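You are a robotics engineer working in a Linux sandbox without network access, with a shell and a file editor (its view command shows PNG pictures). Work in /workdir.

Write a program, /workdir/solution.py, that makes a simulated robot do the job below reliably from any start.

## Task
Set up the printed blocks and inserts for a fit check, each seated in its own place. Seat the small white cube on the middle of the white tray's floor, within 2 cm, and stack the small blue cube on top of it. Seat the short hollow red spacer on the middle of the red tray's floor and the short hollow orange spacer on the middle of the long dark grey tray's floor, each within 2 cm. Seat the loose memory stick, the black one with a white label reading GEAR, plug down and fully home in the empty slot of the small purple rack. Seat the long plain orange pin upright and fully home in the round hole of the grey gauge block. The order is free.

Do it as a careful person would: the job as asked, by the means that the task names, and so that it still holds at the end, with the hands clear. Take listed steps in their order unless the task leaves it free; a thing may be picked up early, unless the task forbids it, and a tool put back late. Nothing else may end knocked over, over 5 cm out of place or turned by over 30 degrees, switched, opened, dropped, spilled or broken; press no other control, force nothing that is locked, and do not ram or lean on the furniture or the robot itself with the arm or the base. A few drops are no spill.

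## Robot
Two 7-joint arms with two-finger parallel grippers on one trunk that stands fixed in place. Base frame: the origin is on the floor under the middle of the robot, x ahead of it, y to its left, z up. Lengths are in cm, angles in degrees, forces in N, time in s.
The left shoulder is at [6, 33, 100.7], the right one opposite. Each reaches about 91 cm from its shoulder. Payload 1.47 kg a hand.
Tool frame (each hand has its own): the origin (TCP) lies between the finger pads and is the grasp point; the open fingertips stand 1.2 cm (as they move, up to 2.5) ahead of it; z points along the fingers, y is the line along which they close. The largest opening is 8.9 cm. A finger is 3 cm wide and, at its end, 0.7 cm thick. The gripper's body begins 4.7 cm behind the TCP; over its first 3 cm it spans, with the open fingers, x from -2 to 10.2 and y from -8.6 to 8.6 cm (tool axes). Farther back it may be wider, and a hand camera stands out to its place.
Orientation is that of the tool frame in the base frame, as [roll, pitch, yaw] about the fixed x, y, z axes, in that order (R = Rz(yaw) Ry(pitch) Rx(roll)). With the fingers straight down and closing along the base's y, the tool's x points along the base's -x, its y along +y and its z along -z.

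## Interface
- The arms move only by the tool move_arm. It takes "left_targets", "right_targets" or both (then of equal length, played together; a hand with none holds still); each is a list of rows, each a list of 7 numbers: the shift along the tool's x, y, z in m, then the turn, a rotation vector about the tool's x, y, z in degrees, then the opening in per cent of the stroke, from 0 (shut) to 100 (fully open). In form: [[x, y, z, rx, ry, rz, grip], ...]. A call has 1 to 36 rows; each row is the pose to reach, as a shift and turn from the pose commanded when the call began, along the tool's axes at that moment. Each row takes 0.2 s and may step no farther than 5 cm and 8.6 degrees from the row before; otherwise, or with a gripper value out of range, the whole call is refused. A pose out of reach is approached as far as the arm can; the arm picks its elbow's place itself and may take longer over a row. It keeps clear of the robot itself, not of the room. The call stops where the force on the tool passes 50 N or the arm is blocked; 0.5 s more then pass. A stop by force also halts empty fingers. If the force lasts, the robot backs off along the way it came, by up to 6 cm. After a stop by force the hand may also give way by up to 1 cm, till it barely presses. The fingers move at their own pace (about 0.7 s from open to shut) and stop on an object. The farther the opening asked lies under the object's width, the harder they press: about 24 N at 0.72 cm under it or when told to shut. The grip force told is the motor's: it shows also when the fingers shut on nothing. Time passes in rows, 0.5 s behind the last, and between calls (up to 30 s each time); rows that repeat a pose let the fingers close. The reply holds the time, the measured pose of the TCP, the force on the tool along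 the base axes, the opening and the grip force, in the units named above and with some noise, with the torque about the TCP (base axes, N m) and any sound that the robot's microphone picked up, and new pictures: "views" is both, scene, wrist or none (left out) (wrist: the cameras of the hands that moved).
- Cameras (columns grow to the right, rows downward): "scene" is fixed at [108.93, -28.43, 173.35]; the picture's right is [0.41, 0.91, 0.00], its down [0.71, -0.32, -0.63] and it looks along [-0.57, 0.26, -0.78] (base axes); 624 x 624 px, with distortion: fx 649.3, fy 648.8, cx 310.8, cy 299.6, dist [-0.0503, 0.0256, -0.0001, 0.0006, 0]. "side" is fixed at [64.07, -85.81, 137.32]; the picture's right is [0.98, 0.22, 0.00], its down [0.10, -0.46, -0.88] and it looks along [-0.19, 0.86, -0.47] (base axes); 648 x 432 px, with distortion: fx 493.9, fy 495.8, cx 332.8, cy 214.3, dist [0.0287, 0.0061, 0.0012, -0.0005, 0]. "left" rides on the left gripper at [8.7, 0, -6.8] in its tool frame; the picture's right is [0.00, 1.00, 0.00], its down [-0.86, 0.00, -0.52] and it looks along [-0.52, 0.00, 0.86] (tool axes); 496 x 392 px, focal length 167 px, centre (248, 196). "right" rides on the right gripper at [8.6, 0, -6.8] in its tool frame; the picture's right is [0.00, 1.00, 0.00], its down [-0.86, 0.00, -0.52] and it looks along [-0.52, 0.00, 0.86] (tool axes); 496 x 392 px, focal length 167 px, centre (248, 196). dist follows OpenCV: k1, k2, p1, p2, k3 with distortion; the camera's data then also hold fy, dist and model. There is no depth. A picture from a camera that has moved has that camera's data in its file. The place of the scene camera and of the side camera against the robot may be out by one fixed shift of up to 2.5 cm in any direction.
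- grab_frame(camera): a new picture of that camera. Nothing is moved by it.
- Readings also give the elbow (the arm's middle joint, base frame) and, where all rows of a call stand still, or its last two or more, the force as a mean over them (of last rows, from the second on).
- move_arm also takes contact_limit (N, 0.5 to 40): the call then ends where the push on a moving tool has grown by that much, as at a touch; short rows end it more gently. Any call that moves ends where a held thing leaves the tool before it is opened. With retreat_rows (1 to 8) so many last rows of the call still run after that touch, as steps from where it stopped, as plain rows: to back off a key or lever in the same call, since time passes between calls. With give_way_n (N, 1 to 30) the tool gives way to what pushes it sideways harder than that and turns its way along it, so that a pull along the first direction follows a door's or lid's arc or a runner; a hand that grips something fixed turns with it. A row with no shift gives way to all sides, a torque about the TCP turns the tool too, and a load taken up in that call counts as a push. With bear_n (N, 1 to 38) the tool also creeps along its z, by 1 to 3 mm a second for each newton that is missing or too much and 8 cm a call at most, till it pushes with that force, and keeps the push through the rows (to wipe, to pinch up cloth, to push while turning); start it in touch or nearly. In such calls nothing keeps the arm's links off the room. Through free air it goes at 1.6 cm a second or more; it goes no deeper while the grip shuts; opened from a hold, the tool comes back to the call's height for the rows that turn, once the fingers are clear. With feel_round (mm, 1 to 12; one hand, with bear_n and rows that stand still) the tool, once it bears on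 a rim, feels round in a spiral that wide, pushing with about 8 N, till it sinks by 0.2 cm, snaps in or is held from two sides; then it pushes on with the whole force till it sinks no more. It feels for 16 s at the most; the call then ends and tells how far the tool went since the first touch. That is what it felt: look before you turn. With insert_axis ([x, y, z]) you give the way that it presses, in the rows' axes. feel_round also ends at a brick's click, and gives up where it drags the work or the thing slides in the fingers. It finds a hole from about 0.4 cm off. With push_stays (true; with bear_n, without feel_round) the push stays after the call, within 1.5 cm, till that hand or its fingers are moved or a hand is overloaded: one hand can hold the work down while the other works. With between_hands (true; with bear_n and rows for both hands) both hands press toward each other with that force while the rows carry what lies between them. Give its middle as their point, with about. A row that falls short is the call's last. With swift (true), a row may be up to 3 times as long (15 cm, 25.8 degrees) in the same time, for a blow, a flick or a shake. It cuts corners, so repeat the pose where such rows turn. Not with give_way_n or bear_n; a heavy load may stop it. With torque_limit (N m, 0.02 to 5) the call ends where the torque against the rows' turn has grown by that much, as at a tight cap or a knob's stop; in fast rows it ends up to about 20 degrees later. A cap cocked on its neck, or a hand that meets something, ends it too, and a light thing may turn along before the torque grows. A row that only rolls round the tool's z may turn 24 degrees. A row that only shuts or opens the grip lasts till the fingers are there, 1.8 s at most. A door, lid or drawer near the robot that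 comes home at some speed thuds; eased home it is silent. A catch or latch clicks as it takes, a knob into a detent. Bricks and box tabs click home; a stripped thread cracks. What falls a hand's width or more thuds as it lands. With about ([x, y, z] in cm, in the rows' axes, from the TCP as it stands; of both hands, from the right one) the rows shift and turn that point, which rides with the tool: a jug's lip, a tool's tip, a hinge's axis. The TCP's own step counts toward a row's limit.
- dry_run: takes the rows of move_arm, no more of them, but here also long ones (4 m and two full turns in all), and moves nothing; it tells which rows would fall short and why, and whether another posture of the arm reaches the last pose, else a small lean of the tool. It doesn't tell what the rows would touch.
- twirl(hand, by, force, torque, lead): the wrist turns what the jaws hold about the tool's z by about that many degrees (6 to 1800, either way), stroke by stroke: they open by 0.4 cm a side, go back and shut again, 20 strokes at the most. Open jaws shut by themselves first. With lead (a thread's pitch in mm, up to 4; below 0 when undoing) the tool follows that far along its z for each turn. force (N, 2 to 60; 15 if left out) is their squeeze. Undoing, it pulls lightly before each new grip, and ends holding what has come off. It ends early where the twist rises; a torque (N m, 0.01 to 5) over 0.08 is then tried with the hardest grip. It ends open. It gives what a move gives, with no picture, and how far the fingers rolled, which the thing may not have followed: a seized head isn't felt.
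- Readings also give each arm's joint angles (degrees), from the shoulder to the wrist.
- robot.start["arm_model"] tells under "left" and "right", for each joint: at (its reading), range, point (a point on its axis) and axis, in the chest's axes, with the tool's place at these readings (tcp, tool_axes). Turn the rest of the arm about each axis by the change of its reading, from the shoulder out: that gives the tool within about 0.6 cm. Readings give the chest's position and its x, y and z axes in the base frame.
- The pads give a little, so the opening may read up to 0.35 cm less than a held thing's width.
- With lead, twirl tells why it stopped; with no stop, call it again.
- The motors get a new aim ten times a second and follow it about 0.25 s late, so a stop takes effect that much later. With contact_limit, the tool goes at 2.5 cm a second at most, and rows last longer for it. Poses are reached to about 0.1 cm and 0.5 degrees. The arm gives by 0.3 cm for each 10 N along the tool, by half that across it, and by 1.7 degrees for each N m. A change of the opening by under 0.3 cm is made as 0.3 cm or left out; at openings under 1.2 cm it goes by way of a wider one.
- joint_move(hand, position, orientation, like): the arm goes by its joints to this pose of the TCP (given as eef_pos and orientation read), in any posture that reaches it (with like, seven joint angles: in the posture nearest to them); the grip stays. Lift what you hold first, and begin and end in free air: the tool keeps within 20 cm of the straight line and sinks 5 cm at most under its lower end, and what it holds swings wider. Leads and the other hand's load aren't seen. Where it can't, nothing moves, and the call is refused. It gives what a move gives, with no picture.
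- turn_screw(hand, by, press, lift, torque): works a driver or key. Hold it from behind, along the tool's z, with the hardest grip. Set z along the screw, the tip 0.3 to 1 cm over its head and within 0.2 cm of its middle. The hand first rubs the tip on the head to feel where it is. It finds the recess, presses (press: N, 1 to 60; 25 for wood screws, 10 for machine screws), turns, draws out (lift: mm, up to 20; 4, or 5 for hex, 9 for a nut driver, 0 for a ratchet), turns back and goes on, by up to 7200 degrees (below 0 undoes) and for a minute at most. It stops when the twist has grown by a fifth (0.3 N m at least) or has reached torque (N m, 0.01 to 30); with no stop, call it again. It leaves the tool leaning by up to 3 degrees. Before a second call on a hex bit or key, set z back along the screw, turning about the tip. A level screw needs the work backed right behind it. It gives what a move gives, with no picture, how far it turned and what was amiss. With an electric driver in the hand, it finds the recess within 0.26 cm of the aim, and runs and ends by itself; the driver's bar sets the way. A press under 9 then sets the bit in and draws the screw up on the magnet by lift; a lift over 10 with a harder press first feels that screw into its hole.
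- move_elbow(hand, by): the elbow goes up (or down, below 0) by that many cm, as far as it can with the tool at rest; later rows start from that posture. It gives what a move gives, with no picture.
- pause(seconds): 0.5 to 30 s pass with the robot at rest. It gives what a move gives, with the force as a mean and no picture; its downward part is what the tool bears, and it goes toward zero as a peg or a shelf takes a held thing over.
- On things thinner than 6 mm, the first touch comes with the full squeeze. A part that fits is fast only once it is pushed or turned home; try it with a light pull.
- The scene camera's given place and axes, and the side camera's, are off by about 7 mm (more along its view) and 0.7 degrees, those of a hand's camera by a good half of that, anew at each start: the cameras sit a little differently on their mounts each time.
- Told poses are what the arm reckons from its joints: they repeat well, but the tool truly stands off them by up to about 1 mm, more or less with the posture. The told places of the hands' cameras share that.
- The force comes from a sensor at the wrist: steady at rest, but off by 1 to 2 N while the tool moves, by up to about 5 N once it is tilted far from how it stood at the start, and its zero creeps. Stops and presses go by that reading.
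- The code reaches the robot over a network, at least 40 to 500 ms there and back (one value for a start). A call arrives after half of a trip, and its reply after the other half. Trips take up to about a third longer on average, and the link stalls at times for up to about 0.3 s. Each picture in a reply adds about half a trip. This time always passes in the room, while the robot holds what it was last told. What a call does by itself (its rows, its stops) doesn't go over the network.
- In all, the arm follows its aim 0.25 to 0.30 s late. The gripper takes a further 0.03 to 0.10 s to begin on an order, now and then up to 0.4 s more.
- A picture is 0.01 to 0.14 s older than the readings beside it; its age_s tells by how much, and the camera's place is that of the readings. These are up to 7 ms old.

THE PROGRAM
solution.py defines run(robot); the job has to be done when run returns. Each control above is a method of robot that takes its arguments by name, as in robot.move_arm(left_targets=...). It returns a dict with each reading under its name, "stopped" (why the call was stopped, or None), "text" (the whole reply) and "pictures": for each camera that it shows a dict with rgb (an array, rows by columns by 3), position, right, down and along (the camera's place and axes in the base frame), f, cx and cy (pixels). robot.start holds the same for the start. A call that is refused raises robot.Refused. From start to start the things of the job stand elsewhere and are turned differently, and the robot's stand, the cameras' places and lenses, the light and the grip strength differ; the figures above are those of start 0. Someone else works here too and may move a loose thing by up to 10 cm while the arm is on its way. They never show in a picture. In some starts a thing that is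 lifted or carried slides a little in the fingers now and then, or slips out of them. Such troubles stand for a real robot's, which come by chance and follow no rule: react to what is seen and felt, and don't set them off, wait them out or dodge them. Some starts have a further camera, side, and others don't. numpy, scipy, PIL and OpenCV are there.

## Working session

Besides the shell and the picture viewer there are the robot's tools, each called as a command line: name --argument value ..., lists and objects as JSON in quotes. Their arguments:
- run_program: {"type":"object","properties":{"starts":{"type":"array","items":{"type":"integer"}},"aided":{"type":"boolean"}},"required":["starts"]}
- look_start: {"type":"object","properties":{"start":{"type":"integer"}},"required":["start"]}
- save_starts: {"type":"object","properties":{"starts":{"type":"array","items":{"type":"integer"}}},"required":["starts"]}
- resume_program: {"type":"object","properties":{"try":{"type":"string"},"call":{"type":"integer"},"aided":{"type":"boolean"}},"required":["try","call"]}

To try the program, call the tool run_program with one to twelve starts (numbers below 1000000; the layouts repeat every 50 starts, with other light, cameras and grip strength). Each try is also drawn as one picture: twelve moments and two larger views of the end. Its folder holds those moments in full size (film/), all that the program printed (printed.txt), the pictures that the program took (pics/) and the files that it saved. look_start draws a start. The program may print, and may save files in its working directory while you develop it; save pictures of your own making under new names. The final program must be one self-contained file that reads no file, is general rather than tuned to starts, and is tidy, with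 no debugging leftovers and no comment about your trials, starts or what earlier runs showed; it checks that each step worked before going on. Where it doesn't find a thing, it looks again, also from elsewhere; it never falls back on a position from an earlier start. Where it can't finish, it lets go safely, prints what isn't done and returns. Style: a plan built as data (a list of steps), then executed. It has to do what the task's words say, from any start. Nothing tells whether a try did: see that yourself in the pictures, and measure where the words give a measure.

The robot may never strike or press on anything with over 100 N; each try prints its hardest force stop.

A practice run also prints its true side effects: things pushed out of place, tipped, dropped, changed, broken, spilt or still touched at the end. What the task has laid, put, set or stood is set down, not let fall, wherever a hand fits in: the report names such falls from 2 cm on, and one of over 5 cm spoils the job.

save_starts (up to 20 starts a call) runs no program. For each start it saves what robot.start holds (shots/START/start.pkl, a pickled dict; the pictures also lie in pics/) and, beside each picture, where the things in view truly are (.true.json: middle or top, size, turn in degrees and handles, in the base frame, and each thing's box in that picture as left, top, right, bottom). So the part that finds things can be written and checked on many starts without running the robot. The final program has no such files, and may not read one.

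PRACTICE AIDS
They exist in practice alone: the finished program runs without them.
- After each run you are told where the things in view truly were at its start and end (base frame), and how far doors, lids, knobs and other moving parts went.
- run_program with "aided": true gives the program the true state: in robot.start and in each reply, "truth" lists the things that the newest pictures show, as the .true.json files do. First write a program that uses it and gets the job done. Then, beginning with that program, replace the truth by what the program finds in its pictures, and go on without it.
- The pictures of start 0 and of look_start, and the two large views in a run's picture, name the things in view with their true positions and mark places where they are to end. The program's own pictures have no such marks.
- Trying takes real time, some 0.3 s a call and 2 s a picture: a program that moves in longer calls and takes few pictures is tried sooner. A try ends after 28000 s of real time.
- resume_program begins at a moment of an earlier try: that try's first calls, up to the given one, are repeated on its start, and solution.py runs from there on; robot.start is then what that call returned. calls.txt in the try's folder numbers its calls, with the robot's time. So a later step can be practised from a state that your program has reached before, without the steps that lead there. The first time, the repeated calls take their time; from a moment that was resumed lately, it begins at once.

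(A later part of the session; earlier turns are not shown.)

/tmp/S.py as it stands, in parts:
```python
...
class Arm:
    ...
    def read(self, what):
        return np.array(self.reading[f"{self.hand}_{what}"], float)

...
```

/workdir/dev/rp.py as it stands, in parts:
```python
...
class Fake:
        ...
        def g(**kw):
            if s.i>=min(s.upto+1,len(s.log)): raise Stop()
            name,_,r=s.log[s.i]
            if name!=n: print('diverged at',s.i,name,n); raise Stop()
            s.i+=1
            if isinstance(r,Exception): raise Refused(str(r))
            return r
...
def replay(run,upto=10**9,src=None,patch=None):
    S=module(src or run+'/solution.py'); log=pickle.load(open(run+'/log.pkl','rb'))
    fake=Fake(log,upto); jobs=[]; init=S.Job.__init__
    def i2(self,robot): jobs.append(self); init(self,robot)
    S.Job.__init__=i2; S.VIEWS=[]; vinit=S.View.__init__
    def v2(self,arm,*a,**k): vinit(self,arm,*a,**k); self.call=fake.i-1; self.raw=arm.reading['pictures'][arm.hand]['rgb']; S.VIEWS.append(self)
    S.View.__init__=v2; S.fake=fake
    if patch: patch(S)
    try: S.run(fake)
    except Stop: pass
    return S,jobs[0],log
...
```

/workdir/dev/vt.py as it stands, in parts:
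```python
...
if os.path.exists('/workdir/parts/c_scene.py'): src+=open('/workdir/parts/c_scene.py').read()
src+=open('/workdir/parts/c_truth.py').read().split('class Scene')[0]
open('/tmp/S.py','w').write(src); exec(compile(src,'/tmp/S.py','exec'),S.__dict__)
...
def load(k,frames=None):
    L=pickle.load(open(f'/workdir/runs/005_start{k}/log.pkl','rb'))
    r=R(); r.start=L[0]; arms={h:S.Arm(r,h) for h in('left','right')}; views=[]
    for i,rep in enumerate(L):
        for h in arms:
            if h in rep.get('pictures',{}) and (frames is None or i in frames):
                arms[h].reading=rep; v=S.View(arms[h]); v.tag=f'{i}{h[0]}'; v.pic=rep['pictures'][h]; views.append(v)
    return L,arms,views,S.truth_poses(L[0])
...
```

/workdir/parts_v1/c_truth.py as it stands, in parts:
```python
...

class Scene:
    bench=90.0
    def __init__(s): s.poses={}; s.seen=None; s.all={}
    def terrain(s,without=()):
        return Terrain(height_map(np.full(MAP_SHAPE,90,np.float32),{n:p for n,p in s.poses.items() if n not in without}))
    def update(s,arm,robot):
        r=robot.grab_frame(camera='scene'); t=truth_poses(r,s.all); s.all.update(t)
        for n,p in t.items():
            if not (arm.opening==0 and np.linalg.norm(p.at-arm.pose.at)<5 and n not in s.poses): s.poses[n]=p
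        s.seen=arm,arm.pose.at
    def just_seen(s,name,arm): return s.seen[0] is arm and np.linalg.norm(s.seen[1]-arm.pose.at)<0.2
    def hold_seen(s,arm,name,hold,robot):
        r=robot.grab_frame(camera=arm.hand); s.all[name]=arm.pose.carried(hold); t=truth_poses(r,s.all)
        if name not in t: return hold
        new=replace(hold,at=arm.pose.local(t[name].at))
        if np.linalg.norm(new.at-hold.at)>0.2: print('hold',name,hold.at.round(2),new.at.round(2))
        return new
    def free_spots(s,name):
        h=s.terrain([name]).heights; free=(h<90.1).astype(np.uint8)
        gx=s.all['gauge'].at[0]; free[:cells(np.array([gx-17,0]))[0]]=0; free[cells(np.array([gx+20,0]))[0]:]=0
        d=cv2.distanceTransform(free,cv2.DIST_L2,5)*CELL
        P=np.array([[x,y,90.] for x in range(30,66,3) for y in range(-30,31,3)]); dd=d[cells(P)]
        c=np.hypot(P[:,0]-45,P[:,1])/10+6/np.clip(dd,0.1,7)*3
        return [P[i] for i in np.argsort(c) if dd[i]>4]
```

run_program --starts '[50,51,52,53,54,55]' --aided true

```text
start 50: the program ran to its end; ended at 1014 s after 584 calls; force stops 0; side effects: none; picture: runs/009_start50/film.png
truly, at the start (base frame, cm): printed test cube middle [41.7, -0.3, 91.0], turned 11.0 degrees; finished parts tray top [68.0, -8.5, 90.3], turned -90.0 degrees; printed test cube middle [55.0, -11.3, 91.0], turned 88.0 degrees; printed spacer middle [50.1, -31.9, 91.0], turned 135.0 degrees; scrap tray top [64.4, -31.9, 90.3], turned -132.0 degrees; printed spacer middle [44.5, -14.0, 91.0], turned -17.0 degrees; small prints tray top [48.9, 35.3, 90.3], turned -140.0 degrees; memory stick middle [49.1, 2.0, 93.9], turned -90.0 degrees; left rack slot top [50.0, -18.3, 90.4], turned -90.0 degrees; printed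 test pin middle [47.2, 12.4, 93.0], turned -103.0 degrees; gauge bore top [50.0, 3.0, 90.5], turned -90.0 degrees; bore gauge middle [50.0, 3.0, 91.7], turned -90.0 degrees; memory stick middle [50.0, -21.7, 93.0], turned -90.0 degrees; stick rack middle [50.0, -20.0, 90.7], turned -90.0 degrees; small prints tray middle [48.9, 35.3, 91.2], turned -140.0 degrees; printer purge button middle [76.9, 16.5, 105.2], slid to -0.0 (shut 0.0, open 0.2)
truly, at the end (base frame, cm): printed test cube middle [41.7, -0.3, 91.0], turned 11.0 degrees; finished parts tray top [68.0, -8.5, 90.3], turned -90.0 degrees; printed test cube middle [55.0, -11.3, 91.0], turned 88.0 degrees; printed spacer middle [64.4, -31.9, 91.4], turned 143.0 degrees; scrap tray top [64.4, -31.9, 90.3], turned -132.0 degrees; printed spacer middle [48.9, 35.1, 91.4], turned -30.0 degrees; small prints tray top [48.9, 35.3, 90.3], turned -140.0 degrees; memory stick middle [50.0, -18.4, 93.0], turned 90.0 degrees; left rack slot top [50.0, -18.3, 90.4], turned -90.0 degrees; printed test pin middle [50.0, 2.9, 93.5], turned -106.0 degrees; gauge bore top [50.0, 2.9, 90.5], turned -90.0 degrees; finished parts tray middle [68.0, -8.5, 91.5], turned -90.0 degrees; memory stick middle [50.0, -21.7, 93.0], turned -90.0 degrees; stick rack middle [50.0, -20.0, 90.7], turned -90.0 degrees; bore gauge middle [50.0, 2.9, 91.7], turned -90.0 degrees; scrap tray middle [64.4, -31.9, 91.7], turned -132.0 degrees
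truly, parts that move: printer purge button slides from 0 (shut) to 2 (open) mm: -0 at the start, -0 to -0 on the way, -0 at the end; printer print button slides from 0 (shut) to 2 (open) mm: -0 at the start, -0 to -0 on the way, -0 at the end; printer heat button slides from 0 (shut) to 2 (open) mm: -0 at the start, -0 to -0 on the way, -0 at the end; printer unload button slides from 0 (shut) to 2 (open) mm: -0 at the start, -0 to -0 on the way, -0 at the end; printer home button slides from 0 (shut) to 2 (open) mm: -0 at the start, -0 to -0 on the way, -0 at the end; printer power switch turns from -12 (shut) to 12 (open) degrees: 12 at the start, 12 to 12 on the way, 12 at the end; printer stop button slides from 0 (shut) to 2 (open) mm: -0 at the start, -0 to -0 on the way, -0 at the end; printer bed out button slides from 0 (shut) to 2 (open) mm: -0 at the start, -0 to -0 on the way, -0 at the end
white cube: the white cube does not stay put
white cube: the white cube does not stay put
white cube: the white cube does not stay put
white cube: the white cube does not stay put
red spacer: the fingers did not close on the red spacer
white cube: the white cube does not stay put
white cube: the white cube does not stay put
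white cube: the white cube does not stay put
white cube: the white cube does not stay put
white cube: the white cube does not stay put
white cube: the white cube does not stay put
white cube: the white cube does not stay put
white cube: the white cube does not stay put
lf.inspect(pose.at)
  File "solution.py", line 1122, in inspect
    if arm.can_follow(way(self.scene.terrain(), arm, arm.pose, hand, self.outline(arm))):
       ~~~~~~~~~~~~~~^^^^^^^^^^^^^^^^^^^^^^^^^^^^^^^^^^^^^^^^^^^^^^^^^^^^^^^^^^^^^^^^^^^
  File "solution.py", line 318, in can_follow
    reply = self.robot.dry_run(**{f"{self.hand}_targets": self.rows(poses[:self.MOST_ROWS])})
                                                          ~~~~~~~~~^^^^^^^^^^^^^^^^^^^^^^^^
  File "solution.py", line 306, in rows
    turns = Rotation.from_matrix([axes.T @ pose.axes @ self.FLIP for pose in poses]).as_rotvec(degrees=True)
            ~~~~~~~~~~~~~~~~~~~~^^^^^^^^^^^^^^^^^^^^^^^^^^^^^^^^^^^^^^^^^^^^^^^^^^^^
  File "scipy/spatial/transform/_rotation.pyx", line 1128, in scipy.spatial.transform._rotation.Rotation.from_matrix
ValueError: Expected `matrix` to have shape (3, 3) or (N, 3, 3), got (0,)

start 51: the program ran to its end; ended at 249 s after 129 calls; force stops 0; side effects: none; picture: runs/009_start51/film.png
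truly, at the start (base frame, cm): printed test cube middle [45.2, 14.1, 91.0], turned -143.0 degrees; finished parts tray top [68.4, 0.7, 90.3], turned -104.0 degrees; printed test cube middle [52.7, -4.9, 91.0], turned 45.0 degrees; printed spacer middle [47.1, -34.3, 91.0], turned 18.0 degrees; scrap tray top [69.4, -26.9, 90.3], turned -53.0 degrees; printed spacer middle [39.6, -13.9, 91.0], turned -55.0 degrees; small prints tray top [45.4, 36.7, 90.3], turned 74.0 degrees; memory stick middle [49.1, 7.0, 93.9], turned -90.0 degrees; left rack slot top [50.0, -13.3, 90.4], turned -90.0 degrees; printed test pin middle [36.2, -2.7, 93.0], turned -3.0 degrees; gauge bore top [50.0, 8.0, 90.5], turned -90.0 degrees; memory stick middle [50.0, -16.7, 93.0], turned -90.0 degrees; bore gauge middle [50.0, 8.0, 91.7], turned -90.0 degrees; stick rack middle [50.0, -15.0, 90.7], turned -90.0 degrees; small prints tray middle [45.4, 36.7, 91.2], turned 74.0 degrees
truly, at the end (base frame, cm): printed test cube middle [68.4, 0.6, 91.4], turned -134.0 degrees; finished parts tray top [68.4, 0.7, 90.3], turned -104.0 degrees; printed test cube middle [68.2, 0.6, 93.4], turned 46.0 degrees; printed spacer middle [69.3, -26.8, 91.4], turned 15.0 degrees; scrap tray top [69.4, -26.9, 90.3], turned -53.0 degrees; printed spacer middle [45.4, 36.6, 91.4], turned -60.0 degrees; small prints tray top [45.4, 36.7, 90.3], turned 74.0 degrees; memory stick middle [49.9, -13.5, 93.0], turned 91.0 degrees; left rack slot top [50.0, -13.3, 90.4], turned -90.0 degrees; printed test pin middle [36.2, -2.7, 93.0], turned -3.0 degrees; gauge bore top [50.0, 8.0, 90.5], turned -90.0 degrees; bore gauge middle [50.0, 8.0, 91.7], turned -90.0 degrees; small prints tray middle [45.4, 36.7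, 91.2], turned 74.0 degrees; finished parts tray middle [68.4, 0.7, 91.5], turned -104.0 degrees; stick rack middle [50.0, -15.0, 90.7], turned -90.0 degrees; memory stick middle [50.0, -16.7, 93.0], turned -90.0 degrees
truly, parts that move: printer print button slides from 0 (shut) to 2 (open) mm: -0 at the start, -0 to -0 on the way, -0 at the end; printer heat button slides from 0 (shut) to 2 (open) mm: -0 at the start, -0 to -0 on the way, -0 at the end; printer purge button slides from 0 (shut) to 2 (open) mm: -0 at the start, -0 to -0 on the way, -0 at the end; printer stop button slides from 0 (shut) to 2 (open) mm: -0 at the start, -0 to -0 on the way, -0 at the end; printer load button slides from 0 (shut) to 2 (open) mm: -0 at the start, -0 to -0 on the way, -0 at the end; printer bed out button slides from 0 (shut) to 2 (open) mm: -0 at the start, -0 to -0 on the way, -0 at the end; dryer start button slides from 0 (shut) to 2 (open) mm: -0 at the start, -0 to -0 on the way, -0 at the end; printer unload button slides from 0 (shut) to 2 (open) mm: -0 at the start, -0 to -0 on the way, -0 at the end
stick: no grip on the stick suits
~~~~~~^^^^^^^^^^^^^
  File "solution.py", line 1122, in inspect
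    if arm.can_follow(way(self.scene.terrain(), arm, arm.pose, hand, self.outline(arm))):
       ~~~~~~~~~~~~~~^^^^^^^^^^^^^^^^^^^^^^^^^^^^^^^^^^^^^^^^^^^^^^^^^^^^^^^^^^^^^^^^^^^
  File "solution.py", line 318, in can_follow
    reply = self.robot.dry_run(**{f"{self.hand}_targets": self.rows(poses[:self.MOST_ROWS])})
                                                          ~~~~~~~~~^^^^^^^^^^^^^^^^^^^^^^^^
  File "solution.py", line 306, in rows
    turns = Rotation.from_matrix([axes.T @ pose.axes @ self.FLIP for pose in poses]).as_rotvec(degrees=True)
            ~~~~~~~~~~~~~~~~~~~~^^^^^^^^^^^^^^^^^^^^^^^^^^^^^^^^^^^^^^^^^^^^^^^^^^^^
  File "scipy/spatial/transform/_rotation.pyx", line 1128, in scipy.spatial.transform._rotation.Rotation.from_matrix
ValueError: Expected `matrix` to have shape (3, 3) or (N, 3, 3), got (0,)

start 52: the program ran to its end; ended at 456 s after 226 calls; force stops 0; side effects: none; picture: runs/009_start52/film.png
truly, at the start (base frame, cm): printed test cube middle [36.4, 8.8, 91.0], turned 78.0 degrees; finished parts tray top [68.0, -3.5, 90.3], turned -90.0 degrees; printed test cube middle [44.2, -10.6, 91.0], turned -66.0 degrees; printed spacer middle [54.9, -42.0, 91.0], turned 146.0 degrees; scrap tray top [61.5, -26.7, 90.3], turned -109.0 degrees; printed spacer middle [36.8, 0.4, 91.0], turned 115.0 degrees; small prints tray top [50.5, 44.5, 90.3], turned -57.0 degrees; memory stick middle [49.1, 7.0, 93.9], turned -90.0 degrees; left rack slot top [50.0, -13.3, 90.4], turned -90.0 degrees; printed test pin middle [41.6, -3.6, 93.0], turned 166.0 degrees; gauge bore top [50.0, 8.0, 90.5], turned -90.0 degrees; memory stick middle [50.0, -16.7, 93.0], turned -90.0 degrees; bore gauge middle [50.0, 8.0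, 91.7], turned -90.0 degrees; stick rack middle [50.0, -15.0, 90.7], turned -90.0 degrees; scrap tray middle [61.5, -26.7, 91.7], turned -109.0 degrees; printer purge button middle [76.9, 21.5, 105.2], slid to -0.0 (shut 0.0, open 0.2)
truly, at the end (base frame, cm): printed test cube middle [68.1, -3.5, 91.4], turned 30.0 degrees; finished parts tray top [68.0, -3.5, 90.3], turned -90.0 degrees; printed test cube middle [68.1, -3.5, 93.4], turned -60.0 degrees; printed spacer middle [61.6, -26.7, 91.4], turned 140.0 degrees; scrap tray top [61.5, -26.7, 90.3], turned -109.0 degrees; printed spacer middle [50.2, 45.0, 91.4], turned -177.0 degrees; small prints tray top [50.5, 44.5, 90.3], turned -57.0 degrees; memory stick middle [50.0, -13.4, 93.0], turned 89.0 degrees; left rack slot top [50.0, -13.4, 90.4], turned -90.0 degrees; printed test pin middle [50.1, 7.9, 93.5], turned 162.0 degrees; gauge bore top [50.1, 7.9, 90.5], turned -90.0 degrees; small prints tray middle [50.5, 44.5, 91.2], turned -57.0 degrees
truly, parts that move: printer purge button slides from 0 (shut) to 2 (open) mm: -0 at the start, -0 to -0 on the way, -0 at the end; printer print button slides from 0 (shut) to 2 (open) mm: -0 at the start, -0 to -0 on the way, -0 at the end; printer home button slides from 0 (shut) to 2 (open) mm: -0 at the start, -0 to -0 on the way, -0 at the end; printer stop button slides from 0 (shut) to 2 (open) mm: -0 at the start, -0 to -0 on the way, -0 at the end; dryer start button slides from 0 (shut) to 2 (open) mm: -0 at the start, -0 to -0 on the way, -0 at the end; dryer lid turns from 0 (shut) to 105 (open) degrees: -0 at the start, -0 to -0 on the way, -0 at the end
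red spacer: the fingers did not close on the red spacer
stick: no grip on the stick suits
stick: no grip on the stick suits
Everything is seated.

start 53: the program ran to its end; ended at 322 s after 139 calls; force stops 0; side effects: none; picture: runs/009_start53/film.png
truly, at the start (base frame, cm): printed test cube middle [43.9, 22.3, 91.0], turned 53.0 degrees; finished parts tray top [73.0, -3.5, 90.3], turned -90.0 degrees; printed test cube middle [56.5, -4.6, 91.0], turned 71.0 degrees; printed spacer middle [49.8, -33.3, 91.0], turned -71.0 degrees; scrap tray top [75.0, -28.5, 90.3], turned -99.0 degrees; printed spacer middle [43.6, 6.3, 91.0], turned 87.0 degrees; small prints tray top [48.3, 45.5, 90.3], turned 105.0 degrees; memory stick middle [54.1, 7.0, 93.9], turned -90.0 degrees; left rack slot top [55.0, -13.3, 90.4], turned -90.0 degrees; printed test pin middle [67.9, 20.5, 93.0], turned -158.0 degrees; gauge bore top [55.0, 8.0, 90.5], turned -90.0 degrees; memory stick middle [55.0, -16.7, 93.0], turned -90.0 degrees; bore gauge middle [55.0, 8.0, 91.7], turned -90.0 degrees; stick rack middle [55.0, -15.0, 90.7], turned -90.0 degrees; small prints tray middle [48.3, 45.5, 91.2], turned 105.0 degrees
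truly, at the end (base frame, cm): printed test cube middle [73.0, -3.5, 91.4], turned 45.0 degrees; finished parts tray top [73.0, -3.5, 90.3], turned -90.0 degrees; printed test cube middle [73.0, -3.4, 93.4], turned 29.0 degrees; printed spacer middle [75.0, -28.5, 91.4], turned -74.0 degrees; scrap tray top [75.0, -28.5, 90.3], turned -99.0 degrees; printed spacer middle [48.4, 45.5, 91.4], turned 92.0 degrees; small prints tray top [48.3, 45.5, 90.3], turned 105.0 degrees; memory stick middle [55.1, -13.2, 93.0], turned 91.0 degrees; left rack slot top [55.0, -13.3, 90.4], turned -90.0 degrees; printed test pin middle [55.1, 7.9, 93.5], turned -167.0 degrees; gauge bore top [55.1, 7.9, 90.5], turned -90.0 degrees; finished parts tray middle [73.0, -3.5, 91.5], turned -90.0 degrees; bore gauge middle [55.1, 7.9, 91.7], turned -90.0 degrees; memory stick middle [55.0, -16.7, 93.0], turned -90.0 degrees; stick rack middle [55.0, -15.0, 90.7], turned -90.0 degrees; printer stop button middle [81.9, 21.5, 102.4], slid to -0.0 (shut 0.0, open 0.2)
truly, parts that move: printer print button slides from 0 (shut) to 2 (open) mm: -0 at the start, -0 to -0 on the way, -0 at the end; printer stop button slides from 0 (shut) to 2 (open) mm: -0 at the start, -0 to -0 on the way, -0 at the end; printer load button slides from 0 (shut) to 2 (open) mm: -0 at the start, -0 to -0 on the way, -0 at the end; printer bed out button slides from 0 (shut) to 2 (open) mm: -0 at the start, -0 to -0 on the way, -0 at the end; printer power switch turns from -12 (shut) to 12 (open) degrees: 12 at the start, 12 to 12 on the way, 12 at the end; dryer start button slides from 0 (shut) to 2 (open) mm: -0 at the start, -0 to -0 on the way, -0 at the end; printer unload button slides from 0 (shut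) to 2 (open) mm: -0 at the start, -0 to -0 on the way, -0 at the end; printer home button slides from 0 (shut) to 2 (open) mm: -0 at the start, -0 to -0 on the way, -0 at the end
lf.inspect(pose.at)
  File "solution.py", line 1122, in inspect
    if arm.can_follow(way(self.scene.terrain(), arm, arm.pose, hand, self.outline(arm))):
       ~~~~~~~~~~~~~~^^^^^^^^^^^^^^^^^^^^^^^^^^^^^^^^^^^^^^^^^^^^^^^^^^^^^^^^^^^^^^^^^^^
  File "solution.py", line 318, in can_follow
    reply = self.robot.dry_run(**{f"{self.hand}_targets": self.rows(poses[:self.MOST_ROWS])})
                                                          ~~~~~~~~~^^^^^^^^^^^^^^^^^^^^^^^^
  File "solution.py", line 306, in rows
    turns = Rotation.from_matrix([axes.T @ pose.axes @ self.FLIP for pose in poses]).as_rotvec(degrees=True)
            ~~~~~~~~~~~~~~~~~~~~^^^^^^^^^^^^^^^^^^^^^^^^^^^^^^^^^^^^^^^^^^^^^^^^^^^^
  File "scipy/spatial/transform/_rotation.pyx", line 1128, in scipy.spatial.transform._rotation.Rotation.from_matrix
ValueError: Expected `matrix` to have shape (3, 3) or (N, 3, 3), got (0,)

start 54: the program ran to its end; ended at 452 s after 202 calls; force stops 0; side effects: none; picture: runs/009_start54/film.png
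truly, at the start (base frame, cm): printed test cube middle [43.9, 3.9, 91.0], turned 179.0 degrees; finished parts tray top [68.0, -8.5, 90.3], turned -90.0 degrees; printed test cube middle [55.9, -28.9, 91.0], turned 123.0 degrees; printed spacer middle [44.7, -45.0, 91.0], turned 124.0 degrees; scrap tray top [67.0, -31.0, 90.3], turned -90.0 degrees; printed spacer middle [42.1, -2.6, 91.0], turned 66.0 degrees; small prints tray top [48.6, 31.5, 90.3], turned 82.0 degrees; memory stick middle [49.1, 2.0, 93.9], turned -90.0 degrees; left rack slot top [50.0, -18.3, 90.4], turned -90.0 degrees; printed test pin middle [57.5, 10.3, 93.0], turned 68.0 degrees; gauge bore top [50.0, 3.0, 90.5], turned -90.0 degrees; memory stick middle [50.0, -21.7, 93.0], turned -90.0 degrees; stick rack middle [50.0, -20.0, 90.7], turned -90.0 degrees; bore gauge middle [50.0, 3.0, 91.7], turned -90.0 degrees; small prints tray middle [48.6, 31.5, 91.2], turned 82.0 degrees; scrap tray middle [67.0, -31.0, 91.7], turned -90.0 degrees
truly, at the end (base frame, cm): printed test cube middle [68.0, -8.5, 91.4], turned -180.0 degrees; finished parts tray top [68.0, -8.5, 90.3], turned -90.0 degrees; printed test cube middle [68.0, -8.4, 93.4], turned 120.0 degrees; printed spacer middle [67.0, -30.9, 91.4], turned 123.0 degrees; scrap tray top [67.0, -31.0, 90.3], turned -90.0 degrees; printed spacer middle [48.6, 31.5, 91.4], turned 71.0 degrees; small prints tray top [48.6, 31.5, 90.3], turned 82.0 degrees; memory stick middle [50.0, -18.4, 93.0], turned 90.0 degrees; left rack slot top [50.0, -18.3, 90.4], turned -90.0 degrees; printed test pin middle [50.0, 2.9, 93.5], turned 68.0 degrees; gauge bore top [50.1, 2.9, 90.5], turned -90.0 degrees; small prints tray middle [48.6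, 31.5, 91.2], turned 82.0 degrees
truly, parts that move: printer print button slides from 0 (shut) to 2 (open) mm: -0 at the start, -0 to -0 on the way, -0 at the end; printer heat button slides from 0 (shut) to 2 (open) mm: -0 at the start, -0 to -0 on the way, -0 at the end; printer purge button slides from 0 (shut) to 2 (open) mm: -0 at the start, -0 to -0 on the way, -0 at the end; printer unload button slides from 0 (shut) to 2 (open) mm: -0 at the start, -0 to -0 on the way, -0 at the end; printer power switch turns from -12 (shut) to 12 (open) degrees: 12 at the start, 12 to 12 on the way, 12 at the end; printer home button slides from 0 (shut) to 2 (open) mm: -0 at the start, -0 to -0 on the way, -0 at the end; printer stop button slides from 0 (shut) to 2 (open) mm: -0 at the start, -0 to -0 on the way, -0 at the end; printer bed out button slides from 0 (shut) to 2 (open) mm: -0 at the start, -0 to -0 on the way, -0 at the end
blue cube: the fingers did not close on the blue cube
Everything is seated.

start 55: the program ran to its end; ended at 319 s after 141 calls; force stops 0; side effects: none; picture: runs/009_start55/film.png
truly, at the start (base frame, cm): printed test cube middle [41.8, 12.0, 91.0], turned 155.0 degrees; finished parts tray top [57.4, -11.0, 90.3], turned -90.0 degrees; printed test cube middle [45.4, -30.5, 91.0], turned 71.0 degrees; printed spacer middle [36.1, -33.3, 91.0], turned -160.0 degrees; scrap tray top [65.1, -32.6, 90.3], turned 169.0 degrees; printed spacer middle [31.9, -22.4, 91.0], turned 89.0 degrees; small prints tray top [42.9, 43.7, 90.3], turned 108.0 degrees; memory stick middle [44.1, 2.0, 93.9], turned -90.0 degrees; left rack slot top [45.0, -18.3, 90.4], turned -90.0 degrees; printed test pin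 middle [33.8, 5.7, 93.0], turned -115.0 degrees; gauge bore top [45.0, 3.0, 90.5], turned -90.0 degrees; memory stick middle [45.0, -21.7, 93.0], turned -90.0 degrees; stick rack middle [45.0, -20.0, 90.7], turned -90.0 degrees; bore gauge middle [45.0, 3.0, 91.7], turned -90.0 degrees; finished parts tray middle [57.4, -11.0, 91.5], turned -90.0 degrees; printer purge button middle [71.9, 16.5, 105.2], slid to -0.0 (shut 0.0, open 0.2)
truly, at the end (base frame, cm): printed test cube middle [57.5, -11.0, 91.4], turned 150.0 degrees; finished parts tray top [57.4, -11.0, 90.3], turned -90.0 degrees; printed test cube middle [57.4, -11.0, 93.4], turned 74.0 degrees; printed spacer middle [65.1, -32.6, 91.4], turned -89.0 degrees; scrap tray top [65.1, -32.6, 90.3], turned 169.0 degrees; printed spacer middle [43.0, 43.7, 91.4], turned -154.0 degrees; small prints tray top [42.9, 43.7, 90.3], turned 108.0 degrees; memory stick middle [45.1, -18.2, 93.0], turned -90.0 degrees; left rack slot top [45.0, -18.3, 90.4], turned -90.0 degrees; printed test pin middle [45.1, 3.0, 93.5], turned -121.0 degrees; gauge bore top [45.1, 3.0, 90.5], turned -90.0 degrees; memory stick middle [45.0, -21.7, 93.0], turned -90.0 degrees; finished parts tray middle [57.4, -11.0, 91.5], turned -90.0 degrees; stick rack middle [45.0, -20.0, 90.7], turned -90.0 degrees; bore gauge middle [45.1, 3.0, 91.7], turned -90.0 degrees; scrap tray middle [65.1, -32.6, 91.7], turned 169.0 degrees
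truly, parts that move: printer purge button slides from 0 (shut) to 2 (open) mm: -0 at the start, -0 to -0 on the way, -0 at the end; printer print button slides from 0 (shut) to 2 (open) mm: -0 at the start, -0 to -0 on the way, -0 at the end; printer home button slides from 0 (shut) to 2 (open) mm: -0 at the start, -0 to -0 on the way, -0 at the end; printer bed out button slides from 0 (shut) to 2 (open) mm: -0 at the start, -0 to -0 on the way, -0 at the end; printer stop button slides from 0 (shut) to 2 (open) mm: -0 at the start, -0 to -0 on the way, -0 at the end; printer load button slides from 0 (shut) to 2 (open) mm: -0 at the start, -0 to -0 on the way, -0 at the end; printer power switch turns from -12 (shut) to 12 (open) degrees: 12 at the start, 12 to 12 on the way, 12 at the end; dryer start button slides from 0 (shut) to 2 (open) mm: -0 at the start, -0 to -0 on the way, -0 at the end
lf.inspect(pose.at)
  File "solution.py", line 1122, in inspect
    if arm.can_follow(way(self.scene.terrain(), arm, arm.pose, hand, self.outline(arm))):
       ~~~~~~~~~~~~~~^^^^^^^^^^^^^^^^^^^^^^^^^^^^^^^^^^^^^^^^^^^^^^^^^^^^^^^^^^^^^^^^^^^
  File "solution.py", line 318, in can_follow
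    reply = self.robot.dry_run(**{f"{self.hand}_targets": self.rows(poses[:self.MOST_ROWS])})
                                                          ~~~~~~~~~^^^^^^^^^^^^^^^^^^^^^^^^
  File "solution.py", line 306, in rows
    turns = Rotation.from_matrix([axes.T @ pose.axes @ self.FLIP for pose in poses]).as_rotvec(degrees=True)
            ~~~~~~~~~~~~~~~~~~~~^^^^^^^^^^^^^^^^^^^^^^^^^^^^^^^^^^^^^^^^^^^^^^^^^^^^
  File "scipy/spatial/transform/_rotation.pyx", line 1128, in scipy.spatial.transform._rotation.Rotation.from_matrix
ValueError: Expected `matrix` to have shape (3, 3) or (N, 3, 3), got (0,)
```

```bash
cd /workdir; head -24 runs/009_start50/trace.txt | cut -c1-150; echo; grep -v "^ " runs/009_start51/trace.txt | tail -16 | cut -c1-150; echo;  grep -v "^ " runs/009_start52/trace.txt | tail -48| cut -c1-150
```

```text
9 discover bench 90.07 white tray:0.84 red tray:0.77 dark tray:0.84 gauge:0.53 rack:0.63
16 discover bench 90.01 pin:0.73 stick:0.64 white cube:0.55 blue cube:0.61 red spacer:0.64 orange spacer:0.64
21 update white cube 0.12/0.35 None n=0
24 update white cube 0.87/0.86 (41.73 -0.31 91.01 h11 l0) n=1
27 update white cube 0.10/0.37 None n=0
30 update white cube 0.88/0.87 (41.74 -0.31 91.01 h11 l0) n=1
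33 update white cube 0.17/0.35 None n=0
36 update white cube 0.87/0.87 (41.75 -0.30 91.01 h11 l0) n=1
39 update white cube 0.17/0.31 None n=0
42 update white cube 0.86/0.86 (41.76 -0.31 91.01 h12 l0) n=1
45 update white cube 0.15/0.29 None n=0
45 MISHAP perform the white cube does not stay put
48 update white tray 0.83/0.68 (68.01 -8.56 91.53 h-0 l0) n=9
51 update white cube 0.87/0.87 (41.73 -0.33 91.01 h11 l0) n=1
55 update white cube 0.11/0.36 None n=0
58 update white cube 0.86/0.86 (41.75 -0.33 91.01 h12 l0) n=1
61 update white cube 0.12/0.28 None n=0
64 update white cube 0.85/0.85 (41.72 -0.32 91.01 h11 l0) n=1
67 update white cube 0.18/0.37 None n=0
70 update white cube 0.86/0.86 (41.75 -0.32 91.01 h11 l0) n=1
73 update white cube 0.15/0.36 None n=0
76 update white cube 0.86/0.86 (41.74 -0.33 91.01 h11 l0) n=1
79 update white cube 0.17/0.30 None n=0
79 MISHAP perform the white cube does not stay put

115 lower left 0.04
116 lower left -0.03
120 update stick 0.41/0.49 (64.07 13.31 93.27 h241 l90) n=1
123 update stick 0.21/0.46 (45.84 21.26 90.63 h92 l90) n=1
123 route stick none
124 route stick none
124 relay stick None
124 blocker stick None
124 route stick none
124 MISHAP perform no grip on the stick suits
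127 update rack 0.65/0.65 (49.97 -14.97 90.58 h0 l0) n=9
130 update stick 0.10/0.32 None n=0
130 Traceback (most recent call last):
ValueError: Expected `matrix` to have shape (3, 3) or (N, 3, 3), got (0,)

130 cpu 29

127 take stick left (46.89 7.02 96.48 h-1 l50) open 4.0
130 update rack 0.65/0.24 (50.02 -15.03 90.74 h0 l0) n=8
131 bring (50.02 -13.33 93.04 h180 l0) hand (47.46 -13.33 95.32 h-180 l-40) bench 90.04
133 lower left 0.06
134 lower left -0.02
138 update stick 0.35/0.49 (66.36 -32.64 93.94 h100 l90) n=1
142 update stick 0.02/0.45 (87.91 -29.66 90.44 h8 l90) n=1
147 update stick 0.15/0.48 (84.42 -30.85 90.44 h94 l90) n=1
147 route stick none
149 route stick none
149 relay stick None
149 blocker stick None
149 route stick none
149 MISHAP perform no grip on the stick suits
152 update rack 0.66/0.66 (50.02 -15.03 90.74 h0 l0) n=9
156 update stick 0.28/0.45 (72.52 -51.11 90.44 h338 l90) n=1
164 route stick none
170 update stick 0.12/0.42 None n=0
176 update stick 0.16/0.36 None n=0
179 update stick 0.16/0.57 (49.89 -13.40 93.04 h10 l0) n=1
179 route stick none
179 relay stick None
179 blocker stick None
179 route stick none
179 MISHAP perform no grip on the stick suits
182 update rack 0.80/0.81 (50.02 -15.03 90.74 h0 l0) n=10
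182 update stick 0.54/0.55 (49.91 -13.39 93.04 h10 l0) n=2
187 update pin 0.79/0.79 (41.63 -3.61 93.04 h-11 l0) n=8
190 lower left None
192 take pin left (41.36 -3.37 96.34 h-41 l15) open 4.6
195 update gauge 0.67/0.48 (50.06 7.98 91.79 h-0 l0) n=7
196 bring (50.06 7.98 93.54 h315 l0) hand (49.81 8.23 96.85 h-45 l15) bench 90.04
198 lower left -0.04
199 lower left 0.0
203 update pin 0.83/0.83 (50.20 7.89 93.54 h318 l0) n=1
206 update white tray 0.87/0.73 (68.06 -3.53 91.55 h-0 l0) n=10
206 update white cube 0.00 (68.12 -3.53 91.40 h29 l0) n=2
209 update white cube 0.00 (68.12 -3.53 91.40 h29 l0) n=2
209 update blue cube 0.74/0.74 (68.21 -3.49 93.40 h29 l0) n=2
214 update red tray 0.91/0.71 (61.53 -26.73 91.80 h161 l0) n=9
214 update red spacer 0.84/0.85 (61.62 -26.69 91.40 h339 l0) n=2
218 update dark tray 0.77/0.77 (50.20 45.06 91.30 h33 l0) n=7
218 update orange spacer 0.88/0.89 (50.23 45.06 91.40 h379 l0) n=2
222 update rack 0.82/0.82 (50.02 -15.03 90.75 h0 l0) n=11
222 update stick 0.35/0.50 (49.95 -13.38 93.05 h8 l0) n=3
225 update gauge 0.58/0.57 (50.07 7.98 91.80 h-0 l0) n=8
225 update pin 0.92/0.92 (50.14 7.93 93.54 h322 l0) n=2
227 cpu 34
```

```bash
cd /workdir; cat > dev/show.py <<'EOF'
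"""show.py run:call[:name] ... -> g.png: raw picture of that call, whole, plus a zoom on the named thing with truth overlay"""
import sys; sys.path.insert(0,'/workdir/dev')
from rp import *
import glob
exec(open('/workdir/parts/a_geometry.py').read()); exec(open('/workdir/parts/c_truth.py').read().split('class Scene')[0])
tiles=[]
for a in sys.argv[1:]:
    run,call,*nm=a.split(':'); d=sorted(glob.glob(f'/workdir/runs/*_start{run}'))[-1] if '_' not in run else '/workdir/runs/'+run
    log=pickle.load(open(d+'/log.pkl','rb')); i=int(call)
    while not log[i][2].get('pictures'): i-=1
    pic=list(log[i][2]['pictures'].values())[0]; im=np.ascontiguousarray(pic['rgb'][:,:,::-1]).astype(np.uint8)
    cv2.putText(im,a,(5,385),0,0.5,(0,255,0),1); tiles.append(im)
n=2 if len(tiles)<5 else 3
tiles+=[tiles[0]*0]*(-len(tiles)%n)
cv2.imwrite('/workdir/g.png',np.vstack([np.hstack(tiles[i:i+n]) for i in range(0,len(tiles),n)]))
EOF
python3 dev/show.py 50:21 50:24 51:120 52:138 52:142 52:147; cat parts/c_truth.py | head -32
```

```text
def truth_poses(reply, old={}):
    out={}; T=reply.get('truth',[])
    by=lambda n:[t for t in T if t['name']==n]
    def P(t,dh=90):
        lean=90 if t.get('tilt',0)>45 and t['tilt']<135 else 0
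        return Pose(np.array(t['centre'],float),t['yaw']+dh,lean)
    for names,key in ((('white cube','blue cube'),'printed test cube'),(('red spacer','orange spacer'),'printed spacer')):
        ts=by(key)
        if len(ts)==2:
            for n,t in zip(names,ts): out[n]=P(t)
        elif len(ts)==1:
            c=[n for n in names if n in old]
            if c:
                n=min(c,key=lambda n:np.linalg.norm(old[n].at-ts[0]['centre'])); out[n]=P(ts[0])
    for n in('white cube','blue cube'):
        if n in out: out[n]=replace(out[n],lean=0)
    for t in by('printed test pin'): out['pin']=P(t)
    for t in by('bore gauge'): out['gauge']=P(t).raised(0.05)
    for t in by('stick rack'): out['rack']=P(t)
    ts=by('memory stick')
    if len(ts)==2: out['stick']=P(ts[0])
    for n,key in (('white tray','finished parts tray'),('red tray','scrap tray'),('dark tray','small prints tray')):
        for t in by(key):
            c=t.get('top') or t['centre']; out[n]=Pose(np.array([c[0],c[1],90+KINDS[n].size[2]/2]),t['yaw']+90)
    return out

class Scene:
    bench=90.0
    def __init__(s): s.poses={}; s.seen=None; s.all={}
    def terrain(s,without=()):
        return Terrain(height_map(np.full(MAP_SHAPE,90,np.float32),{n:p for n,p in s.poses.items() if n not in without}))
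    def update(s,arm,robot):
```

View /workdir/g.png

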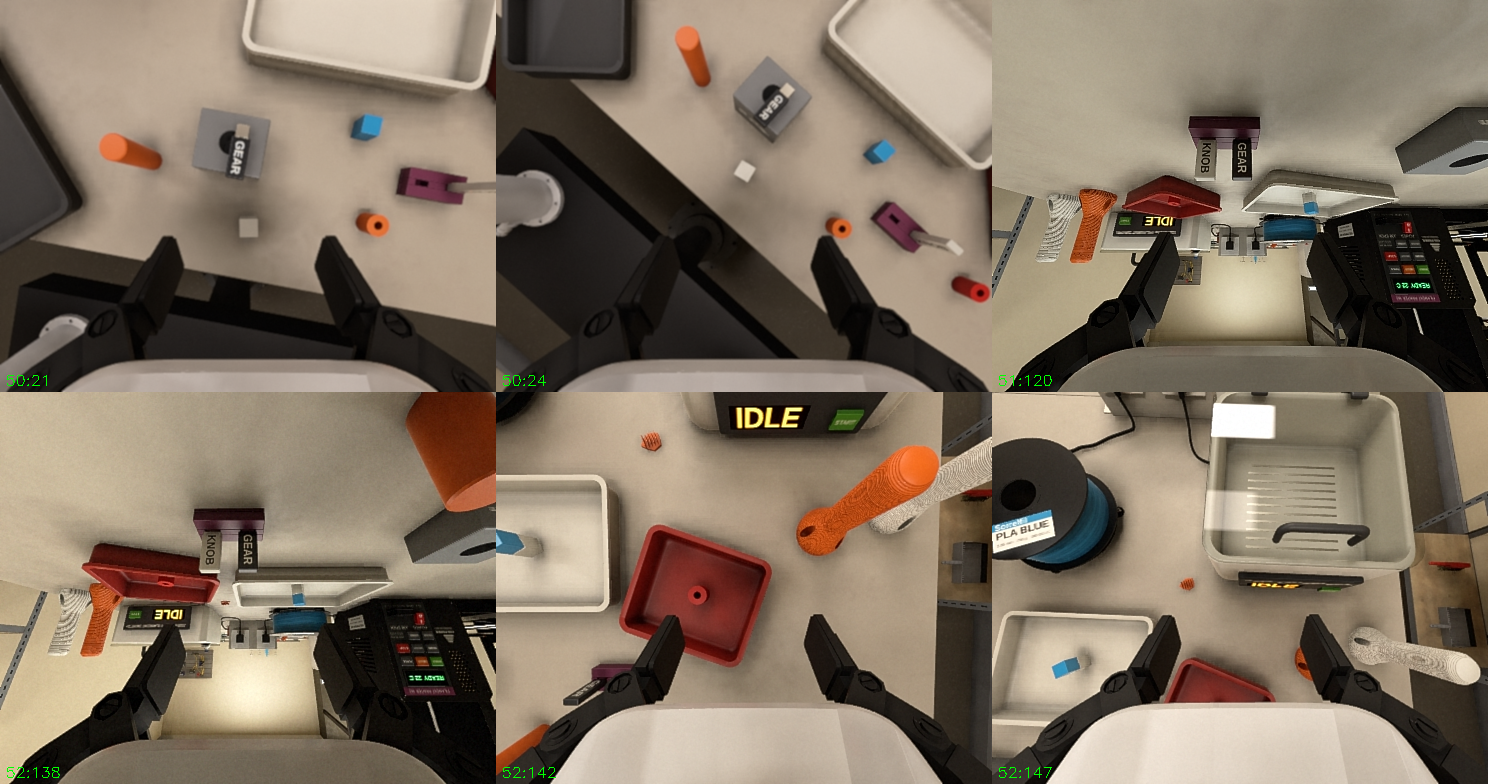

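```bash
cd /workdir; python3 - <<'EOF'
import pickle
L=pickle.load(open('runs/009_start52/log.pkl','rb'))
for t in L[138][2]['truth'][:14]: print({k:v for k,v in t.items() if k not in('box','boxes','handles')})
EOF
cat > dev/mkset.py <<'EOF'
"""mkset.py runs... -> dev/set/<run>.pkl: calibrated views with truth"""
import sys,os,io,contextlib; sys.path.insert(0,'/workdir/dev')
from rp import *
os.makedirs('/workdir/dev/set',exist_ok=True)
for d in sys.argv[1:]:
    with contextlib.redirect_stdout(io.StringIO()):
        try: S,job,log=replay(d)
        except Exception as e:
            S=sys.modules['S']; import gc; job=[o for o in gc.get_objects() if type(o).__name__=='Job' and type(o).__module__=='S'][-1]; log=S.fake.log
    views=[]; seen=[]
    for v in S.VIEWS:
        if any(np.linalg.norm(v.at-a)<0.5 for a in seen): continue
        seen.append(v.at); r=log[v.call][2]
        views.append(dict(call=v.call,hand=v.arm.hand,reading={k:x for k,x in r.items() if k!='pictures'}|{'pictures':{v.arm.hand:r['pictures'][v.arm.hand]}},colour=v.bench_colour,slack=v.slack))
    st=dict(log[0][2]); st['pictures']={h:st['pictures'][h] for h in('left','right')}
    pickle.dump(dict(start=st,views=views,mount={a.hand:a.mount_error for a in job.arms},bench=job.scene.bench,clutter=job.scene.clutter,top=job.scene.top,bare=job.scene.bare,
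        truths=[r.get('truth') for _,_,r in log]),open('/workdir/dev/set/'+os.path.basename(d)+'.pkl','wb'))
    print(d,len(views))
EOF
time (python3 dev/mkset.py runs/008_start6 runs/009_start50 runs/009_start51 & python3 dev/mkset.py runs/009_start5[2-5]; wait)
```

```text
{'name': 'printed test cube', 'centre': [68.1, -3.5, 91.4], 'size': [2.0, 2.0, 2.0], 'yaw': 30.0, 'tilt': 0, 'foot_top_z': [90.4, 92.4]}
{'name': 'finished parts tray', 'top': [68.0, -3.5, 90.3], 'size': [22.4, 14.4], 'yaw': -90.0}
{'name': 'printed test cube', 'centre': [68.1, -3.5, 93.4], 'size': [2.0, 2.0, 2.0], 'yaw': -60.0, 'tilt': 0, 'foot_top_z': [92.4, 94.4]}
{'name': 'printed spacer', 'centre': [61.6, -26.7, 91.4], 'size': [2.4, 2.4, 2.0], 'yaw': 140.0, 'tilt': 0, 'foot_top_z': [90.4, 92.4]}
{'name': 'scrap tray', 'top': [61.5, -26.7, 90.3], 'size': [13.4, 11.4], 'yaw': -109.0}
{'name': 'printed spacer', 'centre': [50.2, 45.0, 91.4], 'size': [2.4, 2.4, 2.0], 'yaw': -177.0, 'tilt': 0, 'foot_top_z': [90.4, 92.4]}
{'name': 'small prints tray', 'top': [50.5, 44.5, 90.3], 'size': [32.4, 12.4], 'yaw': -57.0}
{'name': 'memory stick', 'centre': [50.0, -13.4, 93.0], 'size': [1.8, 0.8, 5.2], 'yaw': 89.0, 'tilt': 0, 'foot_top_z': [90.4, 95.6]}
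{'name': 'left rack slot', 'top': [50.0, -13.4, 90.4], 'size': [1.5, 0.7], 'yaw': -90.0}
{'name': 'printed test pin', 'centre': [41.6, -3.6, 93.0], 'size': [2.4, 2.4, 6.0], 'yaw': 166.0, 'tilt': 0, 'foot_top_z': [90.0, 96.0]}
{'name': 'gauge bore', 'top': [50.0, 8.0, 90.5], 'size': [2.5, 2.5], 'yaw': -90.0}
{'name': 'small prints tray', 'centre': [50.5, 44.5, 91.2], 'size': [34.0, 14.0, 2.5], 'yaw': -57.0, 'tilt': 0, 'foot_top_z': [90.0, 92.5]}
runs/009_start52 38
runs/009_start53 26
runs/009_start54 35
runs/009_start55 26
runs/008_start6 26
runs/009_start50 37
runs/009_start51 25
real	2m12.235s
user	4m3.365s
sys	0m6.841s
```

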